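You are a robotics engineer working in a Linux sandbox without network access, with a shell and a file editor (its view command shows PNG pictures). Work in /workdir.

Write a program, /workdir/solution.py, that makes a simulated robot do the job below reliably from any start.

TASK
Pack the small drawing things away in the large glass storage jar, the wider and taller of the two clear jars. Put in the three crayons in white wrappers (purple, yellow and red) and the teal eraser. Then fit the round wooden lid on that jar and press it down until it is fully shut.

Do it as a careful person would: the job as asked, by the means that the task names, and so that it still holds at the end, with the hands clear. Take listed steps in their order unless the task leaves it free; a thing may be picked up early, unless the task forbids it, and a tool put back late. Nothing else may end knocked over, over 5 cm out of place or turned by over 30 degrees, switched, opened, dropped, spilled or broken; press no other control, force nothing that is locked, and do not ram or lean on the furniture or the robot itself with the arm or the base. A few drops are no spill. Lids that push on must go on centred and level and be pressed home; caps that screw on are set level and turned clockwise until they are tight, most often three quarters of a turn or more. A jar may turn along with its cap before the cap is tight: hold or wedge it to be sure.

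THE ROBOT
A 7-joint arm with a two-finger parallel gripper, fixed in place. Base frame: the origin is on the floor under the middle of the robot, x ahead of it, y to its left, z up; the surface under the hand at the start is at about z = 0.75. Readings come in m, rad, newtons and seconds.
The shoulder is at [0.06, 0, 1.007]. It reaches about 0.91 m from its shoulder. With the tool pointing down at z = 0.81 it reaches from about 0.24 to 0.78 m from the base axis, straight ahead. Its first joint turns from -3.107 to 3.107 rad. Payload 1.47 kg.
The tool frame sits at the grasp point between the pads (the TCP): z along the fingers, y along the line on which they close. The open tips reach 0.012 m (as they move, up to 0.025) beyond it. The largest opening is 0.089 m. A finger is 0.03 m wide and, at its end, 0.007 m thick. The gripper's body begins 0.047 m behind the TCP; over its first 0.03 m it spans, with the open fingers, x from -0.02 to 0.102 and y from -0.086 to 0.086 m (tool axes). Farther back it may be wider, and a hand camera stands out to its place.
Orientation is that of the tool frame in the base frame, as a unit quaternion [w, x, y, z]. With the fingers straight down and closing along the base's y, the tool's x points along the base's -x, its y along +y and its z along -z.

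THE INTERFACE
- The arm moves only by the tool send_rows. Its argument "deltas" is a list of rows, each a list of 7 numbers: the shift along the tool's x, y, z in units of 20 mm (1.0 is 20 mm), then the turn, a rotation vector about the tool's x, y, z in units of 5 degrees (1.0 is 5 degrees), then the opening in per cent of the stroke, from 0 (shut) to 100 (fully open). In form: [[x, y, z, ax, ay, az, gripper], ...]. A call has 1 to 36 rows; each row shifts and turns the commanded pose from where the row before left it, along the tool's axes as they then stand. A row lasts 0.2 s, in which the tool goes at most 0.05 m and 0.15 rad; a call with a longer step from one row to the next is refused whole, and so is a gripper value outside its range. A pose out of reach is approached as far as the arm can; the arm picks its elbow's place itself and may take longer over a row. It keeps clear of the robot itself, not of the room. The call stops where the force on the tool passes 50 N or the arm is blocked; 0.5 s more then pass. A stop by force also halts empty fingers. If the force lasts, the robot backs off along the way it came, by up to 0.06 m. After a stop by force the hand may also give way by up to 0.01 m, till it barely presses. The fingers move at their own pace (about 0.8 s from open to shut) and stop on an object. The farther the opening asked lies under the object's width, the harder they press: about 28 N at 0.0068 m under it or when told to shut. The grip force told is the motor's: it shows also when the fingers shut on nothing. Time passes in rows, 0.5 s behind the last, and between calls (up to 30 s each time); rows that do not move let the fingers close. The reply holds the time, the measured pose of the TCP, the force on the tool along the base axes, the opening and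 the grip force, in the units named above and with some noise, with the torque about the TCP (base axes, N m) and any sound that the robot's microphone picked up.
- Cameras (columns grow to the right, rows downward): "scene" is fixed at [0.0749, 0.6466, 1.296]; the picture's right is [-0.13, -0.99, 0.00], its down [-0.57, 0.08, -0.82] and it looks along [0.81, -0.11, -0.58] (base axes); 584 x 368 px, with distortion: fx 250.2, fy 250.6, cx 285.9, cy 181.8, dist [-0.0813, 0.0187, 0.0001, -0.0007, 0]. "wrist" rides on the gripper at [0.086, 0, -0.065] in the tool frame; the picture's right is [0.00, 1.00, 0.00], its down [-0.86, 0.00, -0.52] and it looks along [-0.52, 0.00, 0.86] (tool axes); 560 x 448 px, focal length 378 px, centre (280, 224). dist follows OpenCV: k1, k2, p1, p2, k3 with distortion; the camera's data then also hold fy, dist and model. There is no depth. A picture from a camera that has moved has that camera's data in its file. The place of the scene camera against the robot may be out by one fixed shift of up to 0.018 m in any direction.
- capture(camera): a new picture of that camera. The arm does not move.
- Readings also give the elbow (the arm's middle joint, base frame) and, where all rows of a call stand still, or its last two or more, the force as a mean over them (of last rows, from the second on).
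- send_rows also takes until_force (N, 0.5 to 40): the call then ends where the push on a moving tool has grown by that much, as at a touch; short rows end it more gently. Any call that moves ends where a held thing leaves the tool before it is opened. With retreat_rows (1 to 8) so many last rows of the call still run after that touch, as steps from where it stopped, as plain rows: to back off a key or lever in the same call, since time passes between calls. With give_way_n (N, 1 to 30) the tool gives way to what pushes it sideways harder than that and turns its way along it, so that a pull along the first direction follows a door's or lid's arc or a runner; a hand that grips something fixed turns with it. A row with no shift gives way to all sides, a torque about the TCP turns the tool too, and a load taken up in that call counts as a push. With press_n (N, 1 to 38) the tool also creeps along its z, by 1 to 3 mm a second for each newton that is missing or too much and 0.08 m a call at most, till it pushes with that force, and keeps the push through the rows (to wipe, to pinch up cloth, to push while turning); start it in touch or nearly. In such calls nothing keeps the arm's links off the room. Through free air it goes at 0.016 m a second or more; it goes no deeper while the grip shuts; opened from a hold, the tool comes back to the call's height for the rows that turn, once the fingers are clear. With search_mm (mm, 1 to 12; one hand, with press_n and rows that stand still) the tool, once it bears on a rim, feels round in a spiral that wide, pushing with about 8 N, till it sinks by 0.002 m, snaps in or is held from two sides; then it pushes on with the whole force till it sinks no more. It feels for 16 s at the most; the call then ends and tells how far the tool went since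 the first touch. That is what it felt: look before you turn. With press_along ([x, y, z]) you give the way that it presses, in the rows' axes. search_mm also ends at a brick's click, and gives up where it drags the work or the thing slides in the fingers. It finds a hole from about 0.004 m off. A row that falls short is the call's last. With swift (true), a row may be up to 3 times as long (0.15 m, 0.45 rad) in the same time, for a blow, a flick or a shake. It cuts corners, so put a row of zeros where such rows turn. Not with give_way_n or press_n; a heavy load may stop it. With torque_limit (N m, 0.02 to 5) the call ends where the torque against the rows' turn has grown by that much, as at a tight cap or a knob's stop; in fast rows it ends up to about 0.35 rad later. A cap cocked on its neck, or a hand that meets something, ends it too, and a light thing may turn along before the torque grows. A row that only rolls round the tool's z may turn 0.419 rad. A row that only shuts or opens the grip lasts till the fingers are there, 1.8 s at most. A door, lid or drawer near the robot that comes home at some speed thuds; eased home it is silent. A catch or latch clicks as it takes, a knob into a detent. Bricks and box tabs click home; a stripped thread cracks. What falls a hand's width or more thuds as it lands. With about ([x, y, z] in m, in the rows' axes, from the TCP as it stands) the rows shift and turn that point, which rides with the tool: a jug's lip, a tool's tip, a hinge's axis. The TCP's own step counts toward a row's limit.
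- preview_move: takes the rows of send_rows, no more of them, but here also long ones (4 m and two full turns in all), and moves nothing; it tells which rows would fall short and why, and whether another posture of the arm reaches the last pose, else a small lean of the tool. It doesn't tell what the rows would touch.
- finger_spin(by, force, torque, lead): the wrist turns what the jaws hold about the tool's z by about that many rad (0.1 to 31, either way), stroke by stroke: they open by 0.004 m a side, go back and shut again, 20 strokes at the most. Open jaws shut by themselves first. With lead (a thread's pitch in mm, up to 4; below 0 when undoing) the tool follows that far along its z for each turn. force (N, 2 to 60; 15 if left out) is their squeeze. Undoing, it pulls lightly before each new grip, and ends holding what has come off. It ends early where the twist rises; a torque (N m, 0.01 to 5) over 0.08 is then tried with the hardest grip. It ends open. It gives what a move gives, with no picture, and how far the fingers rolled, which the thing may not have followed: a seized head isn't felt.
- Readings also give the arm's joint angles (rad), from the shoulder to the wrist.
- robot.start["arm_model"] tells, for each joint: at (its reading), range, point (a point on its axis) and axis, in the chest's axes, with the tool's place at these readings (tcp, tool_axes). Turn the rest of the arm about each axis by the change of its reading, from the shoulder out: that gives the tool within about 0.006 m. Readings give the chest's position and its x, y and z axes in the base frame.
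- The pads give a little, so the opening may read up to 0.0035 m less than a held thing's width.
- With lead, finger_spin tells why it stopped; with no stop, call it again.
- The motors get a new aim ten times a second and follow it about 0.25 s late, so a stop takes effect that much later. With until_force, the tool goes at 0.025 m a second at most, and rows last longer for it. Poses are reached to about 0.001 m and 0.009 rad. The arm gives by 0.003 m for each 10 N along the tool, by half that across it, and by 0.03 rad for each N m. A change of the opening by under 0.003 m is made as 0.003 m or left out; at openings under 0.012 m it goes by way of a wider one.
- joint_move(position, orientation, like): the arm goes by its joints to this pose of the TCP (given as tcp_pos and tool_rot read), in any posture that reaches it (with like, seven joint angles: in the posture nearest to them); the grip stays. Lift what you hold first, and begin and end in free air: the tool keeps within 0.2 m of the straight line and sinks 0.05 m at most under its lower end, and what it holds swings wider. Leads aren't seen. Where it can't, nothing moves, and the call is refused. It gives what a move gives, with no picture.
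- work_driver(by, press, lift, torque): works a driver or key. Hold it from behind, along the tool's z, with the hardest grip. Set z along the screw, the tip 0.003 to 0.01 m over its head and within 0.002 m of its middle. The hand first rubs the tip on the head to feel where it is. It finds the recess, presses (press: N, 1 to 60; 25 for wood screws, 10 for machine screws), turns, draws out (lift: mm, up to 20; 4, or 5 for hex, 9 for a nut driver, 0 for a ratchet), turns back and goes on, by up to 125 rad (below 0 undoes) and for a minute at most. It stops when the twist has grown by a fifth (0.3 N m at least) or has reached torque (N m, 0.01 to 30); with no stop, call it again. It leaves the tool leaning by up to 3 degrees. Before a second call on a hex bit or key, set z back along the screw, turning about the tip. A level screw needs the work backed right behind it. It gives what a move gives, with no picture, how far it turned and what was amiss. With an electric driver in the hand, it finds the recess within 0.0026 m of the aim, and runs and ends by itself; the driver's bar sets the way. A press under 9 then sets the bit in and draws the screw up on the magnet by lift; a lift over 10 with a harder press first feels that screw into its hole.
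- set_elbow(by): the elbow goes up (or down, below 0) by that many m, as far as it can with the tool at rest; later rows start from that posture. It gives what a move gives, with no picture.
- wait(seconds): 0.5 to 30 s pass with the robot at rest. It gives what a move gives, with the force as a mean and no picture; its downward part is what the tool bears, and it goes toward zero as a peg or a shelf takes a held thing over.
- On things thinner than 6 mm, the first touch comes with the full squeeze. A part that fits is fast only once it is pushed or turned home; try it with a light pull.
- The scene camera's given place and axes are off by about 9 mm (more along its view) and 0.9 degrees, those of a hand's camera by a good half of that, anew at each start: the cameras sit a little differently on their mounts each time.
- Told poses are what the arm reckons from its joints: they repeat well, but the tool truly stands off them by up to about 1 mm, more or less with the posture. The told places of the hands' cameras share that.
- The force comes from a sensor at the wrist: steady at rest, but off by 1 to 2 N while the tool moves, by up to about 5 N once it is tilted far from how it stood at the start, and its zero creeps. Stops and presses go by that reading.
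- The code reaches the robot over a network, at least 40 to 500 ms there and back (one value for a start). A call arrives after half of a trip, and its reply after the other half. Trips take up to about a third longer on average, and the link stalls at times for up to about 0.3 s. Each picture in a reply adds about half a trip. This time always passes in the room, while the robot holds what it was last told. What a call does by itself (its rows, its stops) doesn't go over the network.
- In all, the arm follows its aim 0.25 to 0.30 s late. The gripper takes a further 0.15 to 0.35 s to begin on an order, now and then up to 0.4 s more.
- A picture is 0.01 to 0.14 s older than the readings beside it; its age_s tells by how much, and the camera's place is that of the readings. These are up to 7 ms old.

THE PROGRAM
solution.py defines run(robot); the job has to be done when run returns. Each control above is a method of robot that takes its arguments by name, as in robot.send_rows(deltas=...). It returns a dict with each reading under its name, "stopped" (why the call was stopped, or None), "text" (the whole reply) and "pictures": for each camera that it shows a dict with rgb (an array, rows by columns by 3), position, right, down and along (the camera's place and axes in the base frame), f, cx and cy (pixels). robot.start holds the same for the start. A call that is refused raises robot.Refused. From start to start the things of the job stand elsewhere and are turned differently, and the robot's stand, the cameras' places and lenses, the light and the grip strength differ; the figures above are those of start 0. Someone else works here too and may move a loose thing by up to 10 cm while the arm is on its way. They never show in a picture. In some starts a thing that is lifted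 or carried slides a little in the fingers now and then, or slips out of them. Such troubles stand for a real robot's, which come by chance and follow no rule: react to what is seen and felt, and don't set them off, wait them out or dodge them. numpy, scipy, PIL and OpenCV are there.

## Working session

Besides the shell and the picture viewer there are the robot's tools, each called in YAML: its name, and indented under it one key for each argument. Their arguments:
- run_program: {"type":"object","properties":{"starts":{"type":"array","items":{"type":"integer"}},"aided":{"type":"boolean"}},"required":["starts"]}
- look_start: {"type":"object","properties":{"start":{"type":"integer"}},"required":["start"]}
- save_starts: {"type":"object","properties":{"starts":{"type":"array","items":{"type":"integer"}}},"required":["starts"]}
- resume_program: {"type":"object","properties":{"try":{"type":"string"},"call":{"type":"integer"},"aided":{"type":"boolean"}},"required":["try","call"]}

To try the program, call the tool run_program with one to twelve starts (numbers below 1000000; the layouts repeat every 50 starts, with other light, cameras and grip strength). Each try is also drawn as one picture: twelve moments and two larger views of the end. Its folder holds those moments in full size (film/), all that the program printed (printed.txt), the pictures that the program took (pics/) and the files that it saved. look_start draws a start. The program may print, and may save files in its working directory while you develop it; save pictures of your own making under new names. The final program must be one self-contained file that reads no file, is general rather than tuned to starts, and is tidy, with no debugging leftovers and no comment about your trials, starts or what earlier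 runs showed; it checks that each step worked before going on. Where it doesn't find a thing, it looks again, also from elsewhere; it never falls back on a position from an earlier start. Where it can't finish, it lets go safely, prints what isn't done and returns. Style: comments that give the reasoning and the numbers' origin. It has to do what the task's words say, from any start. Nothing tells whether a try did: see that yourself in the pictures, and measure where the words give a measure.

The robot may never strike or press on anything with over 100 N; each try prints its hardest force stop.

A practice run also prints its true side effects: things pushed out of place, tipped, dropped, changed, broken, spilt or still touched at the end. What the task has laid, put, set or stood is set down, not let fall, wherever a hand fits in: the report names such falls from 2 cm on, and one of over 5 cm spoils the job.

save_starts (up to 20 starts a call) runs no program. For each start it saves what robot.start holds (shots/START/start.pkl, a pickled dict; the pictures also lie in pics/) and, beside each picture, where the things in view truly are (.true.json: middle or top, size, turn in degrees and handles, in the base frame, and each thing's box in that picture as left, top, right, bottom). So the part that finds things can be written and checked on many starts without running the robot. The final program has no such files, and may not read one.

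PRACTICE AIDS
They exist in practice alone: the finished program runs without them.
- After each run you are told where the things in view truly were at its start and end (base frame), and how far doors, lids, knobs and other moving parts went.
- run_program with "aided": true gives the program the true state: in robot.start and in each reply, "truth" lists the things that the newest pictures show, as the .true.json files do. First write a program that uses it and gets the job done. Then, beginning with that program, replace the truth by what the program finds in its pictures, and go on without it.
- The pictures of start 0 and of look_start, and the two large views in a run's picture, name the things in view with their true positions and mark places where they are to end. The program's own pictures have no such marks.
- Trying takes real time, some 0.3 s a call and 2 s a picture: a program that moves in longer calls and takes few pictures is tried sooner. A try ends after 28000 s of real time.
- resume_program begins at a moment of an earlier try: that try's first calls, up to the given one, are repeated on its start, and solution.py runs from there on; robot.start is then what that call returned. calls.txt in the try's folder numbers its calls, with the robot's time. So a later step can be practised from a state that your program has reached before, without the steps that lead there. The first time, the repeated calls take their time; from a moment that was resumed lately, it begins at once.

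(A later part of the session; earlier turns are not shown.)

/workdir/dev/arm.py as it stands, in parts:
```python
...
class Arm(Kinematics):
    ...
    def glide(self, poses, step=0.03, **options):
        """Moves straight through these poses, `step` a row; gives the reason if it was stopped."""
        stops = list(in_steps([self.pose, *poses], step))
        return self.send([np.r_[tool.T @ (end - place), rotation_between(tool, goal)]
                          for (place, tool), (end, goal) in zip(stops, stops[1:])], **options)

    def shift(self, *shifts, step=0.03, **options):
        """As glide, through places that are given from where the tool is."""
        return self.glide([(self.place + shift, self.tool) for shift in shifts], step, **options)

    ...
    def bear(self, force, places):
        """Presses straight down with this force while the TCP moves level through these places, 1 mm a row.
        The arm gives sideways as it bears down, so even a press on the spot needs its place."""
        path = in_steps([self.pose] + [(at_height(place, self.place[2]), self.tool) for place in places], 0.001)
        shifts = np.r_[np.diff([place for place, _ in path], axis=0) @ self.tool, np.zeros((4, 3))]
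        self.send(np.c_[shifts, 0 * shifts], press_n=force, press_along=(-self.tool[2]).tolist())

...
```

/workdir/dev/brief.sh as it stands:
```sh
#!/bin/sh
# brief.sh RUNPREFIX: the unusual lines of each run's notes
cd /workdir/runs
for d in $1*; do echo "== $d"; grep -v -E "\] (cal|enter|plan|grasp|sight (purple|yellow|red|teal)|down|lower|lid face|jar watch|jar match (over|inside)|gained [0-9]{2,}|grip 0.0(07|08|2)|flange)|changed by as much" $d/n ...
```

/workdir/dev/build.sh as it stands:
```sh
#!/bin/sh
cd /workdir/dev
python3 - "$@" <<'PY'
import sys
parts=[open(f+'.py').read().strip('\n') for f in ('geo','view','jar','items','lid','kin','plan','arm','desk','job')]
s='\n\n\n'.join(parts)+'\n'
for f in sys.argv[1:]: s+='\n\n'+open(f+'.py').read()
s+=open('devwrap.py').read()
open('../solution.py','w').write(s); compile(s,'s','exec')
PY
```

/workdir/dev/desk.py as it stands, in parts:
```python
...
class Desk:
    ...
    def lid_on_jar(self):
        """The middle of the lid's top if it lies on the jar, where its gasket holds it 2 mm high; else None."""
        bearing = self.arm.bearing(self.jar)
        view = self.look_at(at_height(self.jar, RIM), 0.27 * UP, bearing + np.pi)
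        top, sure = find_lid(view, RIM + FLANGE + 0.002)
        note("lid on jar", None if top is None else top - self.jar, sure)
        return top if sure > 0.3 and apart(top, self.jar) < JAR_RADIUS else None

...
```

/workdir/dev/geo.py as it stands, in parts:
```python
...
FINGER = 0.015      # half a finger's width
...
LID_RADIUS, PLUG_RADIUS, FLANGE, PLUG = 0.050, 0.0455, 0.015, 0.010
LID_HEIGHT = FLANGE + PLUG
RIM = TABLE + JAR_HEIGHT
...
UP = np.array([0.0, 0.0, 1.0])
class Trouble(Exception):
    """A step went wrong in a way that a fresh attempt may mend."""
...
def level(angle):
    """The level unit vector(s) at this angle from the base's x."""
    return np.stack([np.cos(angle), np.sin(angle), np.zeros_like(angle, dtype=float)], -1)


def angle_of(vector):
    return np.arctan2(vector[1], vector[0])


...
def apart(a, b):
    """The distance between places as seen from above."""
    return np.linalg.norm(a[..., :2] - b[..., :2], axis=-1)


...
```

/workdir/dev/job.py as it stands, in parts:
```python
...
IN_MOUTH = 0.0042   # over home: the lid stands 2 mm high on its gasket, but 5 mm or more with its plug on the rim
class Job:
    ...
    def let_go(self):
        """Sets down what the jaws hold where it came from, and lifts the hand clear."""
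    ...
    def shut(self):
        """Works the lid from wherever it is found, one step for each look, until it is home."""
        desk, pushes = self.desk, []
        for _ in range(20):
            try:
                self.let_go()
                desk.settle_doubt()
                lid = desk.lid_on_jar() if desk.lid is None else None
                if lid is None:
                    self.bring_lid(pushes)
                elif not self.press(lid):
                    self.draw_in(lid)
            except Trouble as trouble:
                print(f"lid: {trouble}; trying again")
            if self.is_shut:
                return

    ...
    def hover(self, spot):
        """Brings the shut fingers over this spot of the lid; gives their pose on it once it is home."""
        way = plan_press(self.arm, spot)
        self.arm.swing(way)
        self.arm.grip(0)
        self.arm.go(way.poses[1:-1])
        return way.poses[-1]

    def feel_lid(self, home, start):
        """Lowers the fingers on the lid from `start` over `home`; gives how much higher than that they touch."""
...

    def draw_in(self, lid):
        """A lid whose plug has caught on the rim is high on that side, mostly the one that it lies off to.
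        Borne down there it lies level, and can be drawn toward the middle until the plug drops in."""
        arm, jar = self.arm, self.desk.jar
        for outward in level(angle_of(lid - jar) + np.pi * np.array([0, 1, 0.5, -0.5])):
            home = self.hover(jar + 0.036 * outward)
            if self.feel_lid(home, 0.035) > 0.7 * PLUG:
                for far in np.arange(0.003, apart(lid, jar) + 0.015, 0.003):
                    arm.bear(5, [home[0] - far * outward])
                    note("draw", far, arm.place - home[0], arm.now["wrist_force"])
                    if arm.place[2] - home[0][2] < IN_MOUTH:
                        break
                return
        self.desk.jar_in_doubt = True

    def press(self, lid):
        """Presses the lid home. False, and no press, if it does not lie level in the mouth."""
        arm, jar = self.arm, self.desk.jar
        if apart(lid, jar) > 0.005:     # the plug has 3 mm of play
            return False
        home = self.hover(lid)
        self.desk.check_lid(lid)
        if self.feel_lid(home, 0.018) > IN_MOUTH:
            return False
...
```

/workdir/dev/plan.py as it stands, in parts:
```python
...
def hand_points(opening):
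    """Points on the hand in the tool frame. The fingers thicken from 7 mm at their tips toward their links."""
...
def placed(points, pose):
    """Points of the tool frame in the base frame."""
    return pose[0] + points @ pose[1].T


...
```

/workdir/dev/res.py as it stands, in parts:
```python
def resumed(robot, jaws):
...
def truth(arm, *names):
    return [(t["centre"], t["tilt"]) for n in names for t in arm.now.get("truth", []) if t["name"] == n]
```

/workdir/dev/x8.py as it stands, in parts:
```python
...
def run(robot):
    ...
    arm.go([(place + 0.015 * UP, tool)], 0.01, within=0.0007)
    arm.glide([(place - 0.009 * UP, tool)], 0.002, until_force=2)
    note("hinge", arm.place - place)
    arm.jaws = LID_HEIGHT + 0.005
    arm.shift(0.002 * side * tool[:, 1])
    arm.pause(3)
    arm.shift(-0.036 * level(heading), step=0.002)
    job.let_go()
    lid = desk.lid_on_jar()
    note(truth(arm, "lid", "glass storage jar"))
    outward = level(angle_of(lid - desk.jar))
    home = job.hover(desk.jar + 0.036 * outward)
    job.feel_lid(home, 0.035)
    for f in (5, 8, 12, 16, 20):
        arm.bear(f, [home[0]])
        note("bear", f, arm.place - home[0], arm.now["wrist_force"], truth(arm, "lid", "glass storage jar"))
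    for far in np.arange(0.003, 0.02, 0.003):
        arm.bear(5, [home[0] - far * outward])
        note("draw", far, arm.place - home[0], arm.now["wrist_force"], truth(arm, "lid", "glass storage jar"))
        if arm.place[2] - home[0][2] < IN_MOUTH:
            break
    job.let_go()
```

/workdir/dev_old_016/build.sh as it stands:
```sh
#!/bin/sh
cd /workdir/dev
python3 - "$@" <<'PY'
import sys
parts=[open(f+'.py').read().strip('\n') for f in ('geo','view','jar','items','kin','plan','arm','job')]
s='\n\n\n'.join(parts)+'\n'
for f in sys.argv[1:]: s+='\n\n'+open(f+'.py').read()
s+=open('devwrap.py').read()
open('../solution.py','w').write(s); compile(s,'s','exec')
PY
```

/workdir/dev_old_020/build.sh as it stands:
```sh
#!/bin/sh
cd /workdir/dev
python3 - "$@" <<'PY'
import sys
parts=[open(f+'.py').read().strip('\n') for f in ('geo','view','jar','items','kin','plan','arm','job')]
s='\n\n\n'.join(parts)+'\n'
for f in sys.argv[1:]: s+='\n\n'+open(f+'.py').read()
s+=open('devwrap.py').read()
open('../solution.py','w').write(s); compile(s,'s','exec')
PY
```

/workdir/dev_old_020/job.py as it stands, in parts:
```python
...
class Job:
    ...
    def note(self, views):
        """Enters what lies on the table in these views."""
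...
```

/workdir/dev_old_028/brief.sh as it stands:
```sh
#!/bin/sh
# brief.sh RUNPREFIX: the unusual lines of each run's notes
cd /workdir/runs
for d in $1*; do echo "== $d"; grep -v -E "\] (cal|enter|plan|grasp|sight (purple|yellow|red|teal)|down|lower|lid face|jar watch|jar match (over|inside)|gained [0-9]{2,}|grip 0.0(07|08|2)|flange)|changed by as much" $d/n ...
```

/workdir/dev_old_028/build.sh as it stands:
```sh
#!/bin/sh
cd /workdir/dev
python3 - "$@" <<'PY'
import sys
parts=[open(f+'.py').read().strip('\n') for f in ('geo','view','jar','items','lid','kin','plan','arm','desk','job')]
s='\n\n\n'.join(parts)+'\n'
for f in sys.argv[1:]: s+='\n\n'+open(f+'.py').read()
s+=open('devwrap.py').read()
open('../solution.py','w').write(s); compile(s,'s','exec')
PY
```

resume_program:
  try: "029_start24"
  call: 129
  aided: true

```text
start 24: the program ran to its end; ended at 319 s after 53 calls; force stops 0; side effects: none; picture: runs/032_start24/film.png
truly, at the start (base frame, m): crayon middle [0.315, 0.462, 0.754], turned 127.0 degrees; glass storage jar middle [0.575, 0.385, 0.832], turned 78.0 degrees; crayon middle [0.406, 0.53, 0.754], turned -97.0 degrees; crayon middle [0.12, 0.552, 0.754], turned 10.0 degrees; eraser middle [0.27, 0.581, 0.756], turned 173.0 degrees
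truly, at the end (base frame, m): crayon middle [0.582, 0.388, 0.762], turned 115.0 degrees; glass storage jar middle [0.575, 0.384, 0.832], turned 78.0 degrees; crayon middle [0.572, 0.382, 0.761], turned -57.0 degrees; crayon middle [0.573, 0.389, 0.772], turned -158.0 degrees; eraser middle [0.569, 0.371, 0.769], turned -160.0 degrees; lid middle [0.573, 0.387, 0.923], turned 174.0 degrees; blue paintbrush middle [0.765, 0.331, 0.852], turned -5.0 degrees; green paintbrush middle [0.795, 0.288, 0.851], turned -126.0 degrees; brush pot middle [0.792, 0.318, 0.805], turned 135.0 degrees; bamboo slats middle [0.55, 0.622, 0.763], turned to 100.2 degrees (shut 100.0, open 0.0); bamboo slats middle [0.552, 0.62, 0.756], turned to 57.9 degrees (shut 58.0, open 0.0); bamboo slats middle [0.541, 0.632, 0.762], turned to 47.8 degrees (shut 48.0, open 0.0); bamboo slats middle [0.538, 0.635, 0.751], turned to -0.0 degrees (shut 30.0, open 0.0); bamboo slats middle [0.529, 0.643, 0.756], turned to -8.8 degrees (shut -9.0, open 0.0); bamboo slats middle [0.517, 0.655, 0.754], turned to -17.0 degrees (shut -17.0, open 0.0); bamboo brush roll middle [0.513, 0.66, 0.751], turned 135.0 degrees
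truly, parts that move: wooden paint box lid turns from 0 (shut) to 112 (open) degrees: 112 at the start, 112 to 112 on the way, 112 at the end; bamboo slats turns from 100 (shut) to 0 (open) degrees: 100.2 at the start, 100.2 to 100.2 on the way, 100.2 at the end; bamboo slats turns from 48 (shut) to 0 (open) degrees: 47.8 at the start, 47.8 to 47.8 on the way, 47.8 at the end; bamboo slats turns from 30 (shut) to 0 (open) degrees: -0 at the start, -0 to -0 on the way, -0 at the end; bamboo slats turns from -9 (shut) to 0 (open) degrees: -8.8 at the start, -8.8 to -8.8 on the way, -8.8 at the end; bamboo slats turns from -17 (shut) to 0 (open) degrees: -17 at the start, -17 to -17 on the way, -17 at the end; bamboo slats turns from 30 (shut) to 0 (open) degrees: 0 at the start, 0 to 0 on the way, 0 at the end; bamboo slats turns from 30 (shut) to 0 (open) degrees: 2.3 at the start, 2.3 to 2.3 on the way, 2.3 at the end
```

```bash
cd /workdir; dev/brief.sh 032
```

```text
== 032_start24
[14] sight lid [0.5561 0.0888 0.775 ] 1.000 (np.float64(0.020949974436900096), np.float64(45.09474017155677))
[14] pinch [0.    0.    0.054] 55.095 [-0.7645 -0.2918  0.1721  2.4594  1.6168  1.5907  2.5415]
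[20] at lid [-0.0007  0.0016  0.0011] [0.4, 1.0, 0.3] [-0.635  0.812  0.18   2.253  1.658  1.435  1.639]
[28] hinge [ 0.0001 -0.0005  0.0077]
[37] lid on jar [-0.0003  0.0074  0.181 ] 0.750
[37] [([0.574, 0.393, 0.924], 22), ([0.575, 0.385, 0.832], 0)]
[42] feel [ 0.     -0.0001  0.0143] [0.4, 0.2, -0.3]
[43] bear 5 [-0.0002  0.0006  0.0111] [-0.5, -0.5, 5.1] [([0.573, 0.389, 0.923], 9), ([0.575, 0.386, 0.832], 0)]
[44] bear 8 [-0.0001  0.0004  0.011 ] [-1.3, 0.0, 7.6] [([0.573, 0.389, 0.923], 9), ([0.575, 0.385, 0.832], 0)]
[45] bear 12 [-0.0001  0.0005  0.0109] [-1.8, -0.2, 12.3] [([0.573, 0.389, 0.923], 9), ([0.575, 0.385, 0.832], 0)]
[46] bear 16 [-0.0002  0.0003  0.0108] [-1.0, 0.3, 15.4] [([0.573, 0.388, 0.923], 9), ([0.575, 0.385, 0.832], 0)]
[47] bear 20 [-0.0001  0.0002  0.0107] [-2.9, 0.2, 19.9] [([0.573, 0.388, 0.923], 9), ([0.575, 0.385, 0.832], 0)]
[48] draw 0.0030 [ 0.0001 -0.0026  0.0103] [-0.1, 2.8, 4.8] [([0.573, 0.388, 0.923], 9), ([0.575, 0.385, 0.832], 0)]
[49] draw 0.0060 [ 0.0002 -0.0066  0.0101] [0.4, 2.7, 3.9] [([0.573, 0.387, 0.923], 9), ([0.575, 0.385, 0.832], 0)]
[50] draw 0.0090 [-0.0001 -0.0087  0.0097] [0.0, 2.8, 5.1] [([0.573, 0.387, 0.923], 9), ([0.575, 0.385, 0.832], 0)]
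[51] draw 0.0120 [ 0.0011 -0.0126  0.0092] [-1.0, 1.7, 5.0] [([0.573, 0.387, 0.923], 9), ([0.575, 0.384, 0.832], 0)]
[52] draw 0.0150 [ 0.0005 -0.0148  0.0089] [0.4, 2.5, 4.5] [([0.573, 0.387, 0.923], 9), ([0.575, 0.384, 0.832], 0)]
[53] draw 0.0180 [ 0.0008 -0.0189  0.0084] [-0.2, 1.9, 5.1] [([0.573, 0.387, 0.923], 10), ([0.575, 0.384, 0.832], 0)]
```

```bash
cd /workdir; python3 - <<'EOF'
s=open('dev/job.py').read()
a=s.index('    def draw_in'); b=s.index('    def press')
s=s[:a]+'''    def free_lid(self, lid):
        """A lid whose plug has caught on the rim is high on that side, mostly the one that it lies off to.
        Borne down there, its low side comes up onto the rim, so that it can be pushed across till it drops in."""
        arm, jar = self.arm, self.desk.jar
        for outward in level(angle_of(lid - jar) + np.pi * np.array([0, 1, 0.5, -0.5])):
            home = self.hover(jar + 0.036 * outward)
            if self.feel_lid(home, 0.035) > 0.7 * PLUG:
                arm.bear(8, [home[0]])
                note("borne", arm.place - home[0])
                if arm.place[2] - home[0][2] > IN_MOUTH:
                    self.nudge(lid, outward)
                return
        self.desk.jar_in_doubt = True

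    def nudge(self, lid, outward):
        """Pushes the lid by its flange to 2 mm past the jar's middle, which at worst rocks the jar by a degree."""
        arm = self.arm
        place, tool = self.hover(lid + (LID_RADIUS + FINGER + 0.008) * outward)
        if arm.glide([(place - 0.007 * UP, tool)], 0.004, until_force=3):       # the tips stay 8 mm over the rim
            raise Trouble("the fingers came down on something")
        tips = placed(hand_points(0), arm.pose)
        gap = apart(tips[tips[:, 2] < RIM + LID_HEIGHT], self.desk.jar).min() - LID_RADIUS
        arm.shift(-(gap + 0.002) * outward, step=0.001, until_force=3)
        note("nudge", gap, arm.place - place, arm.now["wrist_force"], [(t["centre"], t["tilt"]) for t in arm.now.get("truth", []) if t["name"] in ("lid", "glass storage jar")])
        arm.shift(0.005 * outward, step=0.002)

'''+s[b:]
s=s.replace('self.draw_in(lid)','self.free_lid(lid)')
open('dev/job.py','w').write(s)
s=open('dev/x8.py').read()
s=s[:s.index('    lid = desk.lid_on_jar()')]+'''    note(truth(arm, "lid", "glass storage jar"))
    job.shut()
    job.let_go()
    note(job.is_shut)
'''
open('dev/x8.py','w').write(s)
EOF
dev/build.sh res x8
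```

```text
(no output)
```

resume_program:
  try: "029_start24"
  call: 129
  aided: true

```text
start 24: the program ran to its end; ended at 749 s after 300 calls; force stops 1, the hardest at 50 N; side effects: none; picture: runs/033_start24/film.png
truly, at the start (base frame, m): crayon middle [0.315, 0.462, 0.754], turned 127.0 degrees; glass storage jar middle [0.575, 0.385, 0.832], turned 78.0 degrees; crayon middle [0.406, 0.53, 0.754], turned -97.0 degrees; crayon middle [0.12, 0.552, 0.754], turned 10.0 degrees; eraser middle [0.27, 0.581, 0.756], turned 173.0 degrees
truly, at the end (base frame, m): crayon middle [0.583, 0.388, 0.762], turned 116.0 degrees; glass storage jar middle [0.575, 0.384, 0.832], turned 79.0 degrees; crayon middle [0.573, 0.383, 0.76], turned -56.0 degrees; crayon middle [0.573, 0.389, 0.771], turned -158.0 degrees; eraser middle [0.57, 0.371, 0.769], turned -160.0 degrees; lid middle [0.575, 0.384, 0.917], turned 174.0 degrees; blue paintbrush middle [0.765, 0.331, 0.852], turned -5.0 degrees; green paintbrush middle [0.795, 0.288, 0.851], turned -126.0 degrees; brush pot middle [0.792, 0.318, 0.805], turned 135.0 degrees; bamboo slats middle [0.55, 0.622, 0.763], turned to 100.2 degrees (shut 100.0, open 0.0); bamboo slats middle [0.552, 0.62, 0.756], turned to 57.9 degrees (shut 58.0, open 0.0); bamboo slats middle [0.541, 0.632, 0.762], turned to 47.8 degrees (shut 48.0, open 0.0); bamboo slats middle [0.538, 0.635, 0.751], turned to -0.0 degrees (shut 30.0, open 0.0); bamboo slats middle [0.529, 0.643, 0.756], turned to -8.8 degrees (shut -9.0, open 0.0); bamboo slats middle [0.517, 0.655, 0.754], turned to -17.0 degrees (shut -17.0, open 0.0); bamboo brush roll middle [0.513, 0.66, 0.751], turned 135.0 degrees
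truly, parts that move: wooden paint box lid turns from 0 (shut) to 112 (open) degrees: 112 at the start, 112 to 112 on the way, 112 at the end; brass hook turns from 0 (shut) to 80 (open) degrees: 80 at the start, 80 to 80 on the way, 80 at the end; bamboo slats turns from 100 (shut) to 0 (open) degrees: 100.2 at the start, 100.2 to 100.2 on the way, 100.2 at the end; bamboo slats turns from 48 (shut) to 0 (open) degrees: 47.8 at the start, 47.8 to 47.8 on the way, 47.8 at the end; bamboo slats turns from 30 (shut) to 0 (open) degrees: -0 at the start, -0 to -0 on the way, -0 at the end; bamboo slats turns from -9 (shut) to 0 (open) degrees: -8.8 at the start, -8.8 to -8.8 on the way, -8.8 at the end; bamboo slats turns from -17 (shut) to 0 (open) degrees: -17 at the start, -17 to -17 on the way, -17 at the end; bamboo slats turns from 30 (shut) to 0 (open) degrees: 0 at the start, 0 to 0 on the way, 0 at the end
```

```bash
cd /workdir; dev/brief.sh 033
```

```text
== 033_start24
[14] sight lid [0.5562 0.0886 0.775 ] 1.000 (np.float64(0.020908007975775092), np.float64(45.09204090427213))
[14] pinch [0.    0.    0.054] 55.092 [-0.7649 -0.2911  0.172   2.4588  1.6165  1.5909  2.5414]
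[19] at lid [-0.0003  0.0008  0.    ] [0.3, 1.0, 0.3] [-0.637  0.82   0.18   2.248  1.655  1.438  1.648]
[27] hinge [0.0002 0.0005 0.0067]
[32] [([0.574, 0.394, 0.924], 25), ([0.575, 0.385, 0.832], 0)]
[36] lid on jar [-0.0002  0.0076  0.181 ] 0.708
[43] feel [ 0.0002 -0.0006  0.0226] [0.3, 0.3, -0.2]
[44]    stopped: stopped in row 5: the force on the tool passed its limit at 50 N (the readings are from af
[44] borne [-0.     -0.0002  0.0097]
[49] nudge 0.0197 [ 0.0011 -0.0204 -0.0058] [-0.2, 0.3, -0.4] [([0.575, 0.386, 0.832], 0), ([0.573, 0.388, 0.923], 8)]
[55] lid on jar [-0.0019  0.003   0.181 ] 0.972
[62] feel [0.0002 0.0001 0.0062] [0.4, 0.0, 0.4]
[68] feel [0.0007 0.0004 0.0105] [0.3, 0.0, 0.2]
[69] borne [-0.0011  0.0021  0.0098]
[74] nudge 0.0111 [ 0.0067 -0.0112 -0.0062] [-0.7, 1.7, 1.5] [([0.575, 0.385, 0.832], 1), ([0.574, 0.386, 0.923], 9)]
[80] lid on jar [-0.0021  0.003   0.181 ] 0.972
[87] feel [-0.0003  0.0001  0.0064] [0.0, 0.1, 0.1]
[92] feel [ 0.0003 -0.0002  0.011 ] [0.2, -0.1, 0.4]
[93] borne [-0.0008  0.0012  0.0098]
[98] nudge 0.0140 [ 0.0092 -0.0122 -0.0056] [-0.9, 1.7, 1.1] [([0.576, 0.384, 0.833], 1), ([0.575, 0.384, 0.923], 9)]
[104] lid on jar [-0.0017  0.002   0.181 ] 0.986
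[111] feel [0.0001 0.0003 0.0061] [0.5, 0.2, 0.1]
[116] feel [ 0.0002 -0.0005  0.0108] [0.2, 0.3, 0.4]
[117] borne [-0.0012  0.0011  0.0095]
[122] nudge 0.0120 [ 0.0084 -0.011  -0.0082] [-0.6, 1.5, 0.9] [([0.576, 0.384, 0.833], 1), ([0.575, 0.384, 0.923], 8)]
[128] lid on jar [-0.0011  0.0015  0.181 ] 0.986
[135] feel [ 0.0007 -0.0005  0.0063] [0.2, 0.2, 0.5]
[142] feel [ 0.0002 -0.0004  0.0103] [0.2, 0.0, 0.4]
[143] borne [-0.0007  0.0015  0.01  ]
[148] nudge 0.0118 [ 0.0069 -0.0098 -0.0079] [-0.2, 0.7, -0.4] [([0.575, 0.384, 0.832], 0), ([0.575, 0.386, 0.923], 8)]
[154] lid on jar [-0.0005  0.001   0.181 ] 0.986
[161] feel [ 0.0003 -0.0002  0.0062] [0.1, 0.0, 0.5]
[167] feel [-0.0003 -0.0001  0.0105] [0.1, -0.2, 0.6]
[168] borne [-0.0009  0.0013  0.01  ]
[173] nudge 0.0093 [ 0.0056 -0.0097 -0.005 ] [0.0, 0.6, -0.2] [([0.575, 0.384, 0.832], 0), ([0.574, 0.386, 0.923], 7)]
[179] lid on jar [-0.0002  0.0009  0.181 ] 0.986
[187] feel [0.0002 0.0005 0.0061] [0.2, 0.0, 0.8]
[192] feel [0.     0.0007 0.0101] [0.0, 0.3, 0.5]
[193] borne [0.     0.0006 0.01  ]
[198] nudge 0.0119 [ 0.0013 -0.0136 -0.0091] [-0.1, 0.4, -0.5] [([0.575, 0.384, 0.832], 0), ([0.574, 0.386, 0.923], 7)]
[204] lid on jar [-0.0003  0.0006  0.181 ] 0.986
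[212] feel [0.0003 0.0004 0.0062] [0.0, 0.3, 1.0]
[217] feel [ 0.0001 -0.0002  0.0106] [-0.3, 0.1, 0.4]
[218] borne [-0.0014  0.0015  0.0097]
[223] nudge 0.0085 [ 0.0039 -0.0088 -0.0066] [-0.2, 0.3, -0.2] [([0.575, 0.384, 0.832], 0), ([0.574, 0.386, 0.923], 7)]
[229] lid on jar [-0.0004  0.0006  0.181 ] 0.986
[236] feel [0.0008 0.0008 0.0062] [-0.5, -0.1, 0.2]
[241] feel [-0.0003 -0.0001  0.0105] [-0.3, -0.1, 0.4]
[242] borne [0.0006 0.0012 0.0098]
[247] nudge 0.0085 [ 0.0058 -0.0091 -0.0063] [-0.1, 0.3, -0.5] [([0.575, 0.384, 0.832], 0), ([0.574, 0.385, 0.922], 7)]
[253] lid on jar [-0.0002  0.0003  0.181 ] 0.986
[261] feel [-0.0004 -0.0001  0.0057] [-0.2, 0.1, 0.2]
[267] feel [0.0007 0.0004 0.0099] [-0.2, -0.1, 0.1]
[268] borne [0.0003 0.0002 0.0096]
[273] nudge 0.0096 [ 0.0089 -0.0086 -0.008 ] [-0.5, 0.7, -0.4] [([0.575, 0.384, 0.832], 0), ([0.576, 0.383, 0.918], 0)]
[279] lid on jar [ 0.0012 -0.0014  0.181 ] 0.972
[289] feel [-0.      0.0006  0.001 ] [0.3, 0.1, -0.1]
[293]     heard: snap
stops so far: 1, the hardest at 50 N
[293] press 12 [-0.0003  0.0011 -0.0002] [ 0.0009 -0.0009 -0.0012] [0.9, -2.6, 11.9] True
[294] press 20 [-0.0003  0.0012 -0.0003] [ 0.0009 -0.0008 -0.0013] [-0.3, -5.0, 19.7] True
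[300] feel [-0.0001  0.0012 -0.    ] [0.1, 0.0, -0.4]
[301] True
```

```bash
cd /workdir; sed -n 168,180p runs/033_start24/calls.txt | tr '\n' ';'; cat > dev/x9.py <<'EOF'
def run(robot):
    job = resumed(robot, 0)
    arm, desk = job.arm, job.desk
    job.outside = []
    job.let_go()
    T = lambda: truth(arm, "lid", "glass storage jar")
    for force, r0, path in EXPERIMENTS:
        lid = desk.lid_on_jar()
        outward = level(angle_of(lid - desk.jar))
        across = np.cross(UP, outward)
        home = job.hover(desk.jar + r0 * outward)
        h = job.feel_lid(home, 0.035)
        note("EXP", force, r0, T())
        if h < IN_MOUTH: break
        arm.glide([(home[0], home[1])], 0.001, until_force=4)
        for a, b in path:
            arm.bear(force, [home[0] + a / 1000 * outward + b / 1000 * across])
            note("draw", a, b, arm.place - home[0], arm.now["wrist_force"], T())
            if arm.place[2] - home[0][2] < IN_MOUTH:
                break
        job.let_go()
EXPERIMENTS = [(12, 0.044, [(0, 0), (-3, 0), (-6, 0), (-9, 0)]),
               (12, 0.040, [(0, 0), (-1, 4), (-2, -4), (-3, 4), (-4, -4), (-5, 4), (-6, -4)]),
               (12, 0.040, [(0, 0), (3, 0), (6, 0), (9, 0), (6, 0), (3, 0), (0, 0), (-3, 0), (-6, 0)])]
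EOF
dev/build.sh res x9
```

```text
168 289.6 s send_rows;169 290.4 s send_rows;170 291.2 s send_rows;171 294.7 s send_rows;172 296.8 s send_rows;173 298.5 s send_rows;174 299.4 s joint_move;175 300.8 s send_rows;176 304.0 s send_rows;177 309.0 s send_rows;178 310.2 s send_rows;179 312.2 s send_rows;180 314.4 s send_rows;
```

resume_program:
  try: "033_start24"
  call: 173
  aided: true

```text
start 24: the program ran to its end; ended at 347 s after 23 calls; force stops 1, the hardest at 50 N; side effects: store jar/cap is still touched; picture: runs/034_start24/film.png
truly, at the start (base frame, m): crayon middle [0.315, 0.462, 0.754], turned 127.0 degrees; glass storage jar middle [0.575, 0.385, 0.832], turned 78.0 degrees; crayon middle [0.406, 0.53, 0.754], turned -97.0 degrees; crayon middle [0.12, 0.552, 0.754], turned 10.0 degrees; eraser middle [0.27, 0.581, 0.756], turned 173.0 degrees
truly, at the end (base frame, m): crayon middle [0.582, 0.389, 0.762], turned 114.0 degrees; glass storage jar middle [0.575, 0.386, 0.832], turned 78.0 degrees; crayon middle [0.572, 0.384, 0.761], turned -58.0 degrees; crayon middle [0.573, 0.391, 0.772], turned -158.0 degrees; eraser middle [0.569, 0.373, 0.769], turned -161.0 degrees; lid middle [0.575, 0.385, 0.917], turned 173.0 degrees; brass hook middle [0.636, 0.533, 0.899], turned to 80.0 degrees (shut 0.0, open 80.0); wooden paint box lid middle [0.662, 0.542, 0.837], turned to 112.0 degrees (shut 0.0, open 112.0); glass jar middle [0.732, 0.442, 0.802], turned 135.0 degrees; blue paintbrush middle [0.765, 0.331, 0.852], turned -5.0 degrees; bamboo slats middle [0.55, 0.622, 0.763], turned to 100.2 degrees (shut 100.0, open 0.0); bamboo slats middle [0.552, 0.62, 0.756], turned to 57.9 degrees (shut 58.0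, open 0.0); brush pot middle [0.792, 0.318, 0.805], turned 135.0 degrees; bamboo slats middle [0.541, 0.632, 0.762], turned to 47.8 degrees (shut 48.0, open 0.0); pencil middle [0.594, 0.636, 0.754], turned 142.0 degrees; bamboo slats middle [0.538, 0.635, 0.751], turned to -0.0 degrees (shut 30.0, open 0.0)
truly, parts that move: bamboo slats turns from 100 (shut) to 0 (open) degrees: 100.2 at the start, 100.2 to 100.2 on the way, 100.2 at the end; bamboo slats turns from 48 (shut) to 0 (open) degrees: 47.8 at the start, 47.8 to 47.8 on the way, 47.8 at the end; bamboo slats turns from 30 (shut) to 0 (open) degrees: -0 at the start, -0 to -0 on the way, -0 at the end; bamboo slats turns from -9 (shut) to 0 (open) degrees: -8.8 at the start, -8.8 to -8.8 on the way, -8.8 at the end; bamboo slats turns from -17 (shut) to 0 (open) degrees: -17 at the start, -17 to -17 on the way, -17 at the end; bamboo slats turns from 30 (shut) to 0 (open) degrees: 0 at the start, 0 to 0 on the way, 0 at the end; brass hook turns from 0 (shut) to 80 (open) degrees: 80 at the start, 80 to 80 on the way, 80 at the end; wooden paint box lid turns from 0 (shut) to 112 (open) degrees: 112 at the start, 112 to 112 on the way, 112 at the end
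```

```bash
cd /workdir; dev/brief.sh 034
```

```text
== 034_start24
[5] lid on jar [-0.0019  0.0027  0.181 ] 0.972
[10] feel [-0.0002 -0.0001  0.012 ] [0.2, 0.0, -0.1]
[10] EXP 12 0.0440 [([0.573, 0.388, 0.923], 8), ([0.575, 0.386, 0.832], 0)]
[12] draw 0 0 [-0.0007  0.002   0.0097] [-2.1, 1.6, 11.3] [([0.574, 0.388, 0.925], 2), ([0.575, 0.386, 0.832], 0)]
[13]     heard: snap
stops so far: 1, the hardest at 50 N
[13] draw -3 0 [ 0.0024 -0.0044 -0.0005] [-1.9, -2.1, 10.4] [([0.575, 0.386, 0.917], 0), ([0.575, 0.386, 0.832], 0)]
[18] lid on jar [0.0002 0.001  0.181 ] 0.833
[24] feel [ 0.0003 -0.0004 -0.0007] [0.3, 0.0, 0.2]
[24] EXP 12 0.0400 [([0.575, 0.385, 0.917], 0), ([0.575, 0.386, 0.832], 0)]
```

```bash
cd /workdir; ls; ls dev; cat dev/job.py
```

```text
dev
dev_old_016
dev_old_020
dev_old_028
pics
runs
shots
solution.py
start0
v
arm.py
base.py
brief.sh
build.sh
desk.py
devwrap.py
e1.py
e2.py
e3.py
e4.py
e5.py
e6.py
geo.py
grips.py
gv.py
items.py
jar.py
job.py
jumps.py
kin.py
lay.py
lid.py
lidlog.py
load.py
logs.py
mkres.py
mont.py
plan.py
res.py
show.py
slides.py
t_cal.py
t_col.py
t_cr.py
t_edge.py
t_er.py
t_er2.py
t_fit.py
t_grasp.py
t_hinge.py
t_inj.py
t_inj2.py
t_it.py
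t_items.py
t_jar.py
t_jl.py
t_jv.py
t_lid.py
t_lidplan.py
t_pinch.py
t_plan.py
t_plan2.py
t_plan3.py
t_prof.py
t_prof2.py
t_scores.py
t_v.py
view.py
x1.py
x2.py
x3.py
x4.py
x5.py
x6.py
x7.py
x8.py
x9.py
# ---------------------------------------------------------------- the job

IN_MOUTH = 0.0042   # over home: the lid stands 2 mm high on its gasket, but 5 mm or more with its plug on the rim


class Job:
    def __init__(self, robot):
        self.arm = Arm(robot)
        self.desk = Desk(self.arm)
        self.outside = list(ITEMS)      # the items that are not yet in the jar
        self.lifted = set()
        self.tried = {item: [] for item in ITEMS}       # the Styles in which each has been reached for
        self.way_back = None    # for what the jaws hold: the Way to where it lay, the opening, and a pose clear of it
        self.is_shut = False

    def do(self):
        self.desk.survey()
        self.pack()
        if not self.outside:
            self.shut()

    def let_go(self):
        """Sets down what the jaws hold where it came from, and lifts the hand clear."""
        arm = self.arm
        if arm.loaded:
            way, opening, clear = self.way_back
            arm.swing(way)
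            arm.go(way.poses[1:-1], 0.02)
            arm.glide(way.poses[-1:], 0.004, until_force=4)
            arm.grip(opening)
            arm.glide([clear], 0.01)
        arm.rise()

    def check_hold(self):
        if not self.arm.loaded:
            raise Trouble("it slipped out of the fingers")

    # ---- the small things

    def pack(self):
        """Gets the items into the jar, looking afresh after every mishap."""
        for _ in range(30):
            item = None
            try:
                self.let_go()
                self.desk.settle_doubt()
                item, way = self.choose()
                if item is None:
                    return
                if self.put_in(item, self.pick(item, way)):
                    self.outside.remove(item)
            except Trouble as trouble:
                print(f"{item.name if item else 'packing'}: {trouble}; trying again")

    def plan_for(self, item):
        return plan_grasp(self.arm, self.desk.lying[item], self.desk.posts(), self.desk.others(item), self.tried[item])

    def choose(self):
        """The item to take next and the Way to it: the first of the list, unless it is hemmed in and
        another is easier. None for both if no item can be had."""
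        choices = []
        for item in list(self.outside):
            if self.desk.seek_item(item):
                with contextlib.suppress(Trouble):
                    way, _, cost = self.plan_for(item)
                    if cost < 3:
                        return item, way
                    choices.append((cost, item, way))
            elif item in self.lifted:       # the other things may hide it in the jar
                print(f"{item.name}: not seen to land, but nowhere on the table, so it is taken to be in the jar")
                self.outside.remove(item)
        return min(choices, key=lambda choice: choice[0], default=(0, None, None))[1:]

    def approach(self, item, way):
        """Brings the fingers 0.07 m over the item. A look from above sets the grasp's style, and one from
        there its exact place. Gives the Way and the Grasp."""
        arm, desk = self.arm, self.desk
        arm.grip(STROKE)
        arm.swing(way)
        desk.sight_item(item)
        way, style, _ = self.plan_for(item)
        note("grasp", item.colour, np.array(style), way.joints)
        planned = desk.lying[item]
        arm.swing(way)
        arm.grip(grasp_at(planned, style).opening)
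        arm.go(way.poses[1:-1])
        seen = desk.sight_item(item)
        if seen.item != planned.item or apart(body(seen.item, seen.lie), body(seen.item, planned.lie)).max() > 0.008:
            raise Trouble("it has been moved")
        self.tried[item].append(style)
        grasp = grasp_at(seen, style)
        return Way([way.poses[0], *grasp.poses], way.joints), grasp

    def pick(self, item, way):
        """Takes the item; gives points on it in the tool frame."""
        arm = self.arm
        way, grasp = self.approach(item, way)
        _, near, down = way.poses
        arm.go([near], within=0.001)
        if arm.glide([down], 0.005, until_force=5):
            # Stopped over the item's middle, the fingers stand on something. Only if that happens
            # from every side is it what the item lies on.
            if arm.place[2] - down[0][2] > item.height / 2 - 0.0015 and len(self.tried[item]) <= 3:
                raise Trouble("the fingers came down on something")
            arm.shift(0.0015 * UP)      # off what they met, so that they do not drag it as they close
        note("down", arm.place - down[0], arm.now["wrist_force"])
        arm.grip(0)
        note("grip", arm.opening, arm.now["grasp_force"], arm.now["wrist_force"])
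        if not arm.holds(item.width, item.height):
            if arm.loaded:
                arm.grip(max(grasp.opening, arm.opening + 0.006))
            raise Trouble("the fingers missed it")
        self.way_back = way, grasp.opening, near
        self.lifted.add(item)
        del self.desk.lying[item]
        return grasp.held

    def put_in(self, item, held):
        """Lowers the held item into the jar and lets go. True if it is then seen in there."""
        arm, desk = self.arm, self.desk
        opening = arm.opening + 0.012
        arm.glide(self.way_back[0].poses[1::-1], 0.025)
        for _ in range(4):
            self.check_hold()
            desk.settle_doubt()
            way = plan_drop(arm, held, opening, desk.jar)
            high, near, inside = way.poses
            arm.swing(way)
            arm.go([near])
            self.check_hold()
            if not desk.jar_shows(arm.look(), "over"):
                continue
            arm.glide([inside], 0.005, until_force=3)
            note("lower", arm.place - inside[0])
            before = arm.look()
            self.check_hold()
            # What is in the jar may stop it a little early; the rim would stop it 0.06 m early or more.
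            if arm.place[2] - inside[0][2] > 0.04:
                desk.jar_in_doubt = True
                raise Trouble("it catches on the rim")
            if desk.jar_shows(before, "inside"):
                arm.grip(opening)
                gained = colour_gained(before, arm.look(), desk.jar, item.colour)
                note("gained", gained)
                arm.go([near, high], within=0.005)
                return gained > 30      # a crayon's butt alone covers some 90 pixels
            arm.go([near, high], within=0.005)
        raise Trouble("the jar does not stay in one place")

    # ---- the lid

    def shut(self):
        """Works the lid from wherever it is found, one step for each look, until it is home."""
        desk, pushes = self.desk, []
        for _ in range(20):
            try:
                self.let_go()
                desk.settle_doubt()
                lid = desk.lid_on_jar() if desk.lid is None else None
                if lid is None:
                    self.bring_lid(pushes)
                elif not self.press(lid):
                    self.free_lid(lid)
            except Trouble as trouble:
                print(f"lid: {trouble}; trying again")
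            if self.is_shut:
                return

    def bring_lid(self, pushes):
        """Takes the lid to the jar if it can be pinched where it lies, or else pushes it toward the edge."""
        arm, desk = self.arm, self.desk
        view = desk.sight_lid()
        pinch = plan_pinch(arm, desk.lid, desk.edge, desk.jar)
        if pinch:
            self.pinch(pinch[0])
            self.lay_on(pinch[0].middle, pinch[0].side)
        else:
            way, push = plan_push(arm, desk.lid, desk.edge, desk.jar, view, pushes)
            pushes.append(push)
            self.slide(way, push)
            desk.lid = push.end

    def slide(self, way, push):
        arm = self.arm
        _, above, behind, end = way.poses
        note("push", push.start, push.end - push.start, push[2:], way.joints)
        arm.swing(way)
        arm.grip(push.opening)
        arm.go([above], within=0.001)
        self.desk.check_lid(push.start)
        if arm.glide([behind], 0.005, until_force=4):
            raise Trouble("the fingers came down on something")
        blocked = arm.glide([end], 0.005, until_force=6)        # the lid slides at about 1 N
        if not blocked:
            arm.go([end], 0.005, within=0.0015)
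        back = 0.006 * unit(behind[0] - end[0])
        arm.shift(back, back + 0.04 * UP, step=0.01)
        if blocked:
            raise Trouble("something is in its way")

    def pinch(self, pinch):
        """Takes the overhanging lid by its faces and lifts it."""
        arm = self.arm
        high, back, grip = pinch.way.poses
        note("pinch", pinch.middle, np.degrees(angle_of(grip[1][:, 2])), pinch.way.joints)
        arm.swing(pinch.way)
        arm.grip(PINCH_OPENING)
        arm.go([back], 0.02, within=0.001)
        arm.glide([grip], 0.004, until_force=4)
        note("at lid", arm.place - grip[0], arm.now["wrist_force"], arm.joints)
        if apart(arm.place, grip[0]) < 0.005:
            arm.grip(0)
        note("grip", arm.opening, arm.now["grasp_force"], arm.now["wrist_force"])
        if not arm.holds(LID_HEIGHT):
            arm.grip(PINCH_OPENING)
            raise Trouble("the fingers missed it")
        over = at_height(pinch.lift[-1][0], high[0][2]), high[1]
        self.way_back = Way([over, *pinch.lift[::-1]], pinch.way.joints), PINCH_OPENING, back
        self.desk.lid = None
        arm.go(pinch.lift[1:], 0.015, within=0.004)
        self.check_hold()

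    def lay_on(self, middle, side):
        """Sets the held lid's far edge on the rim and draws the fingers out, so that it sinks into the mouth."""
        arm, desk = self.arm, self.desk

        def measure(view, before):
            """The lid may have slid in the fingers."""
            found = lid_in_jaws(view, arm.pose, side)
            note("in jaws", found, side)
            return before if found is None else found

        arm.snapped = False
        middle = measure(arm.look(), middle)
        way, heading = plan_hinge(arm, arm.pose, arm.joints, middle, side, desk.jar)
        arm.go(way.poses[1:-1], 0.02)
        view = arm.look()
        self.check_hold()
        middle = measure(view, middle)
        view.hide(placed(lid_points(middle), arm.pose))
        if not desk.jar_shows(view, "beside"):
            raise Trouble("the jar does not show where it stood")

        place, tool = hinge_poses(desk.jar, middle, heading, side)[-1]
        arm.go([(place + 0.015 * UP, tool)], 0.01, within=0.0007)
        touched = arm.glide([(place - 0.009 * UP, tool)], 0.002, until_force=2)     # it may sit askew in the jaws
        note("hinge", np.degrees(heading - arm.bearing(desk.jar)), arm.place - place, arm.now["wrist_force"], arm.joints)
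        self.check_hold()
        # The plug would meet the rim 10 mm sooner than the flange does.
        if not touched or arm.place[2] - place[2] > 0.004:
            arm.shift(0.04 * UP, step=0.01)
            desk.jar_in_doubt = True
            raise Trouble("it does not meet the rim where it should")
        # The hand rises by nearly as much as the lower finger drops, so the lid stays on that finger.
        arm.jaws = LID_HEIGHT + 0.005
        arm.shift(0.002 * side * tool[:, 1])
        arm.pause(3)
        arm.shift(-0.036 * level(heading), step=0.002)

    def hover(self, spot):
        """Brings the shut fingers over this spot of the lid; gives their pose on it once it is home."""
        way = plan_press(self.arm, spot)
        self.arm.swing(way)
        self.arm.grip(0)
        self.arm.go(way.poses[1:-1])
        return way.poses[-1]

    def feel_lid(self, home, start):
        """Lowers the fingers on the lid from `start` over `home`; gives how much higher than that they touch."""
        place, tool = home
        self.arm.go([(place + start * UP, tool)], 0.01, within=0.001)
        # At 2 mm a second the arm's lag adds only 2 N to the touch, too little to seat a lid that is off centre.
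        if not any(self.arm.glide([(place + height * UP, tool)], step, until_force=2)
                   for height, step in ((0.005, 0.001), (-0.005, 0.0004))):
            raise Trouble("the fingers do not find it on the jar")
        note("feel", self.arm.place - place, self.arm.now["wrist_force"])
        return self.arm.place[2] - place[2]

    def free_lid(self, lid):
        """A lid whose plug has caught on the rim is high on that side, mostly the one that it lies off to.
        Borne down there, its low side comes up onto the rim, so that it can be pushed across till it drops in."""
        arm, jar = self.arm, self.desk.jar
        for outward in level(angle_of(lid - jar) + np.pi * np.array([0, 1, 0.5, -0.5])):
            home = self.hover(jar + 0.036 * outward)
            if self.feel_lid(home, 0.035) > 0.7 * PLUG:
                arm.bear(8, [home[0]])
                note("borne", arm.place - home[0])
                if arm.place[2] - home[0][2] > IN_MOUTH:
                    self.nudge(lid, outward)
                return
        self.desk.jar_in_doubt = True

    def nudge(self, lid, outward):
        """Pushes the lid by its flange to 2 mm past the jar's middle, which at worst rocks the jar by a degree."""
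        arm = self.arm
        place, tool = self.hover(lid + (LID_RADIUS + FINGER + 0.008) * outward)
        if arm.glide([(place - 0.007 * UP, tool)], 0.004, until_force=3):       # the tips stay 8 mm over the rim
            raise Trouble("the fingers came down on something")
        tips = placed(hand_points(0), arm.pose)
        gap = apart(tips[tips[:, 2] < RIM + LID_HEIGHT], self.desk.jar).min() - LID_RADIUS
        arm.shift(-(gap + 0.002) * outward, step=0.001, until_force=3)
        note("nudge", gap, arm.place - place, arm.now["wrist_force"], [(t["centre"], t["tilt"]) for t in arm.now.get("truth", []) if t["name"] in ("lid", "glass storage jar")])
        arm.shift(0.005 * outward, step=0.002)

    def press(self, lid):
        """Presses the lid home. False, and no press, if it does not lie level in the mouth."""
        arm, jar = self.arm, self.desk.jar
        if apart(lid, jar) > 0.005:     # the plug has 3 mm of play
            return False
        home = self.hover(lid)
        self.desk.check_lid(lid)
        if self.feel_lid(home, 0.018) > IN_MOUTH:
            return False

        # It only snaps in when it is centred. The pads hold on it better than it does on the glass,
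        # so a light touch draws it there.
        centred = arm.place + jar - at_table(lid)
        for _ in range(3):
            if apart(arm.place, centred) > 0.0005 and not arm.snapped:
                arm.bear(4, [centred])
        # No harder than it takes, but one step more after the snap, so that it is all the way home.
        for force in (12, 20, 28, 38):
            was_home = arm.snapped
            arm.bear(force, [centred])
            note("press", force, arm.place - home[0], arm.place - centred, arm.now["wrist_force"], arm.snapped)
            if was_home:
                break
        if not arm.snapped:     # the jar may stand a little off its measured place
            arm.bear(20, [*(centred + 0.0025 * level(np.arange(0, 7.0))), centred])
        arm.shift(0.012 * UP, step=0.01)
        if self.feel_lid(home, 0.012) > 0.002 or not arm.snapped:
            self.desk.jar_in_doubt = True
            raise Trouble("it does not snap home")
        self.is_shut = True
        return True


def run(robot):
    job = Job(robot)
    for step in (job.do, job.let_go):
        try:
            step()
        except Trouble as trouble:
            print(f"stopped: {trouble}")
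    undone = [f"the {item.name} is not in the jar" for item in job.outside] + ["the jar is not shut"] * (not job.is_shut)
    print("not done: " + "; ".join(undone) if undone else "done: all four things are in the jar, and it is shut")
```

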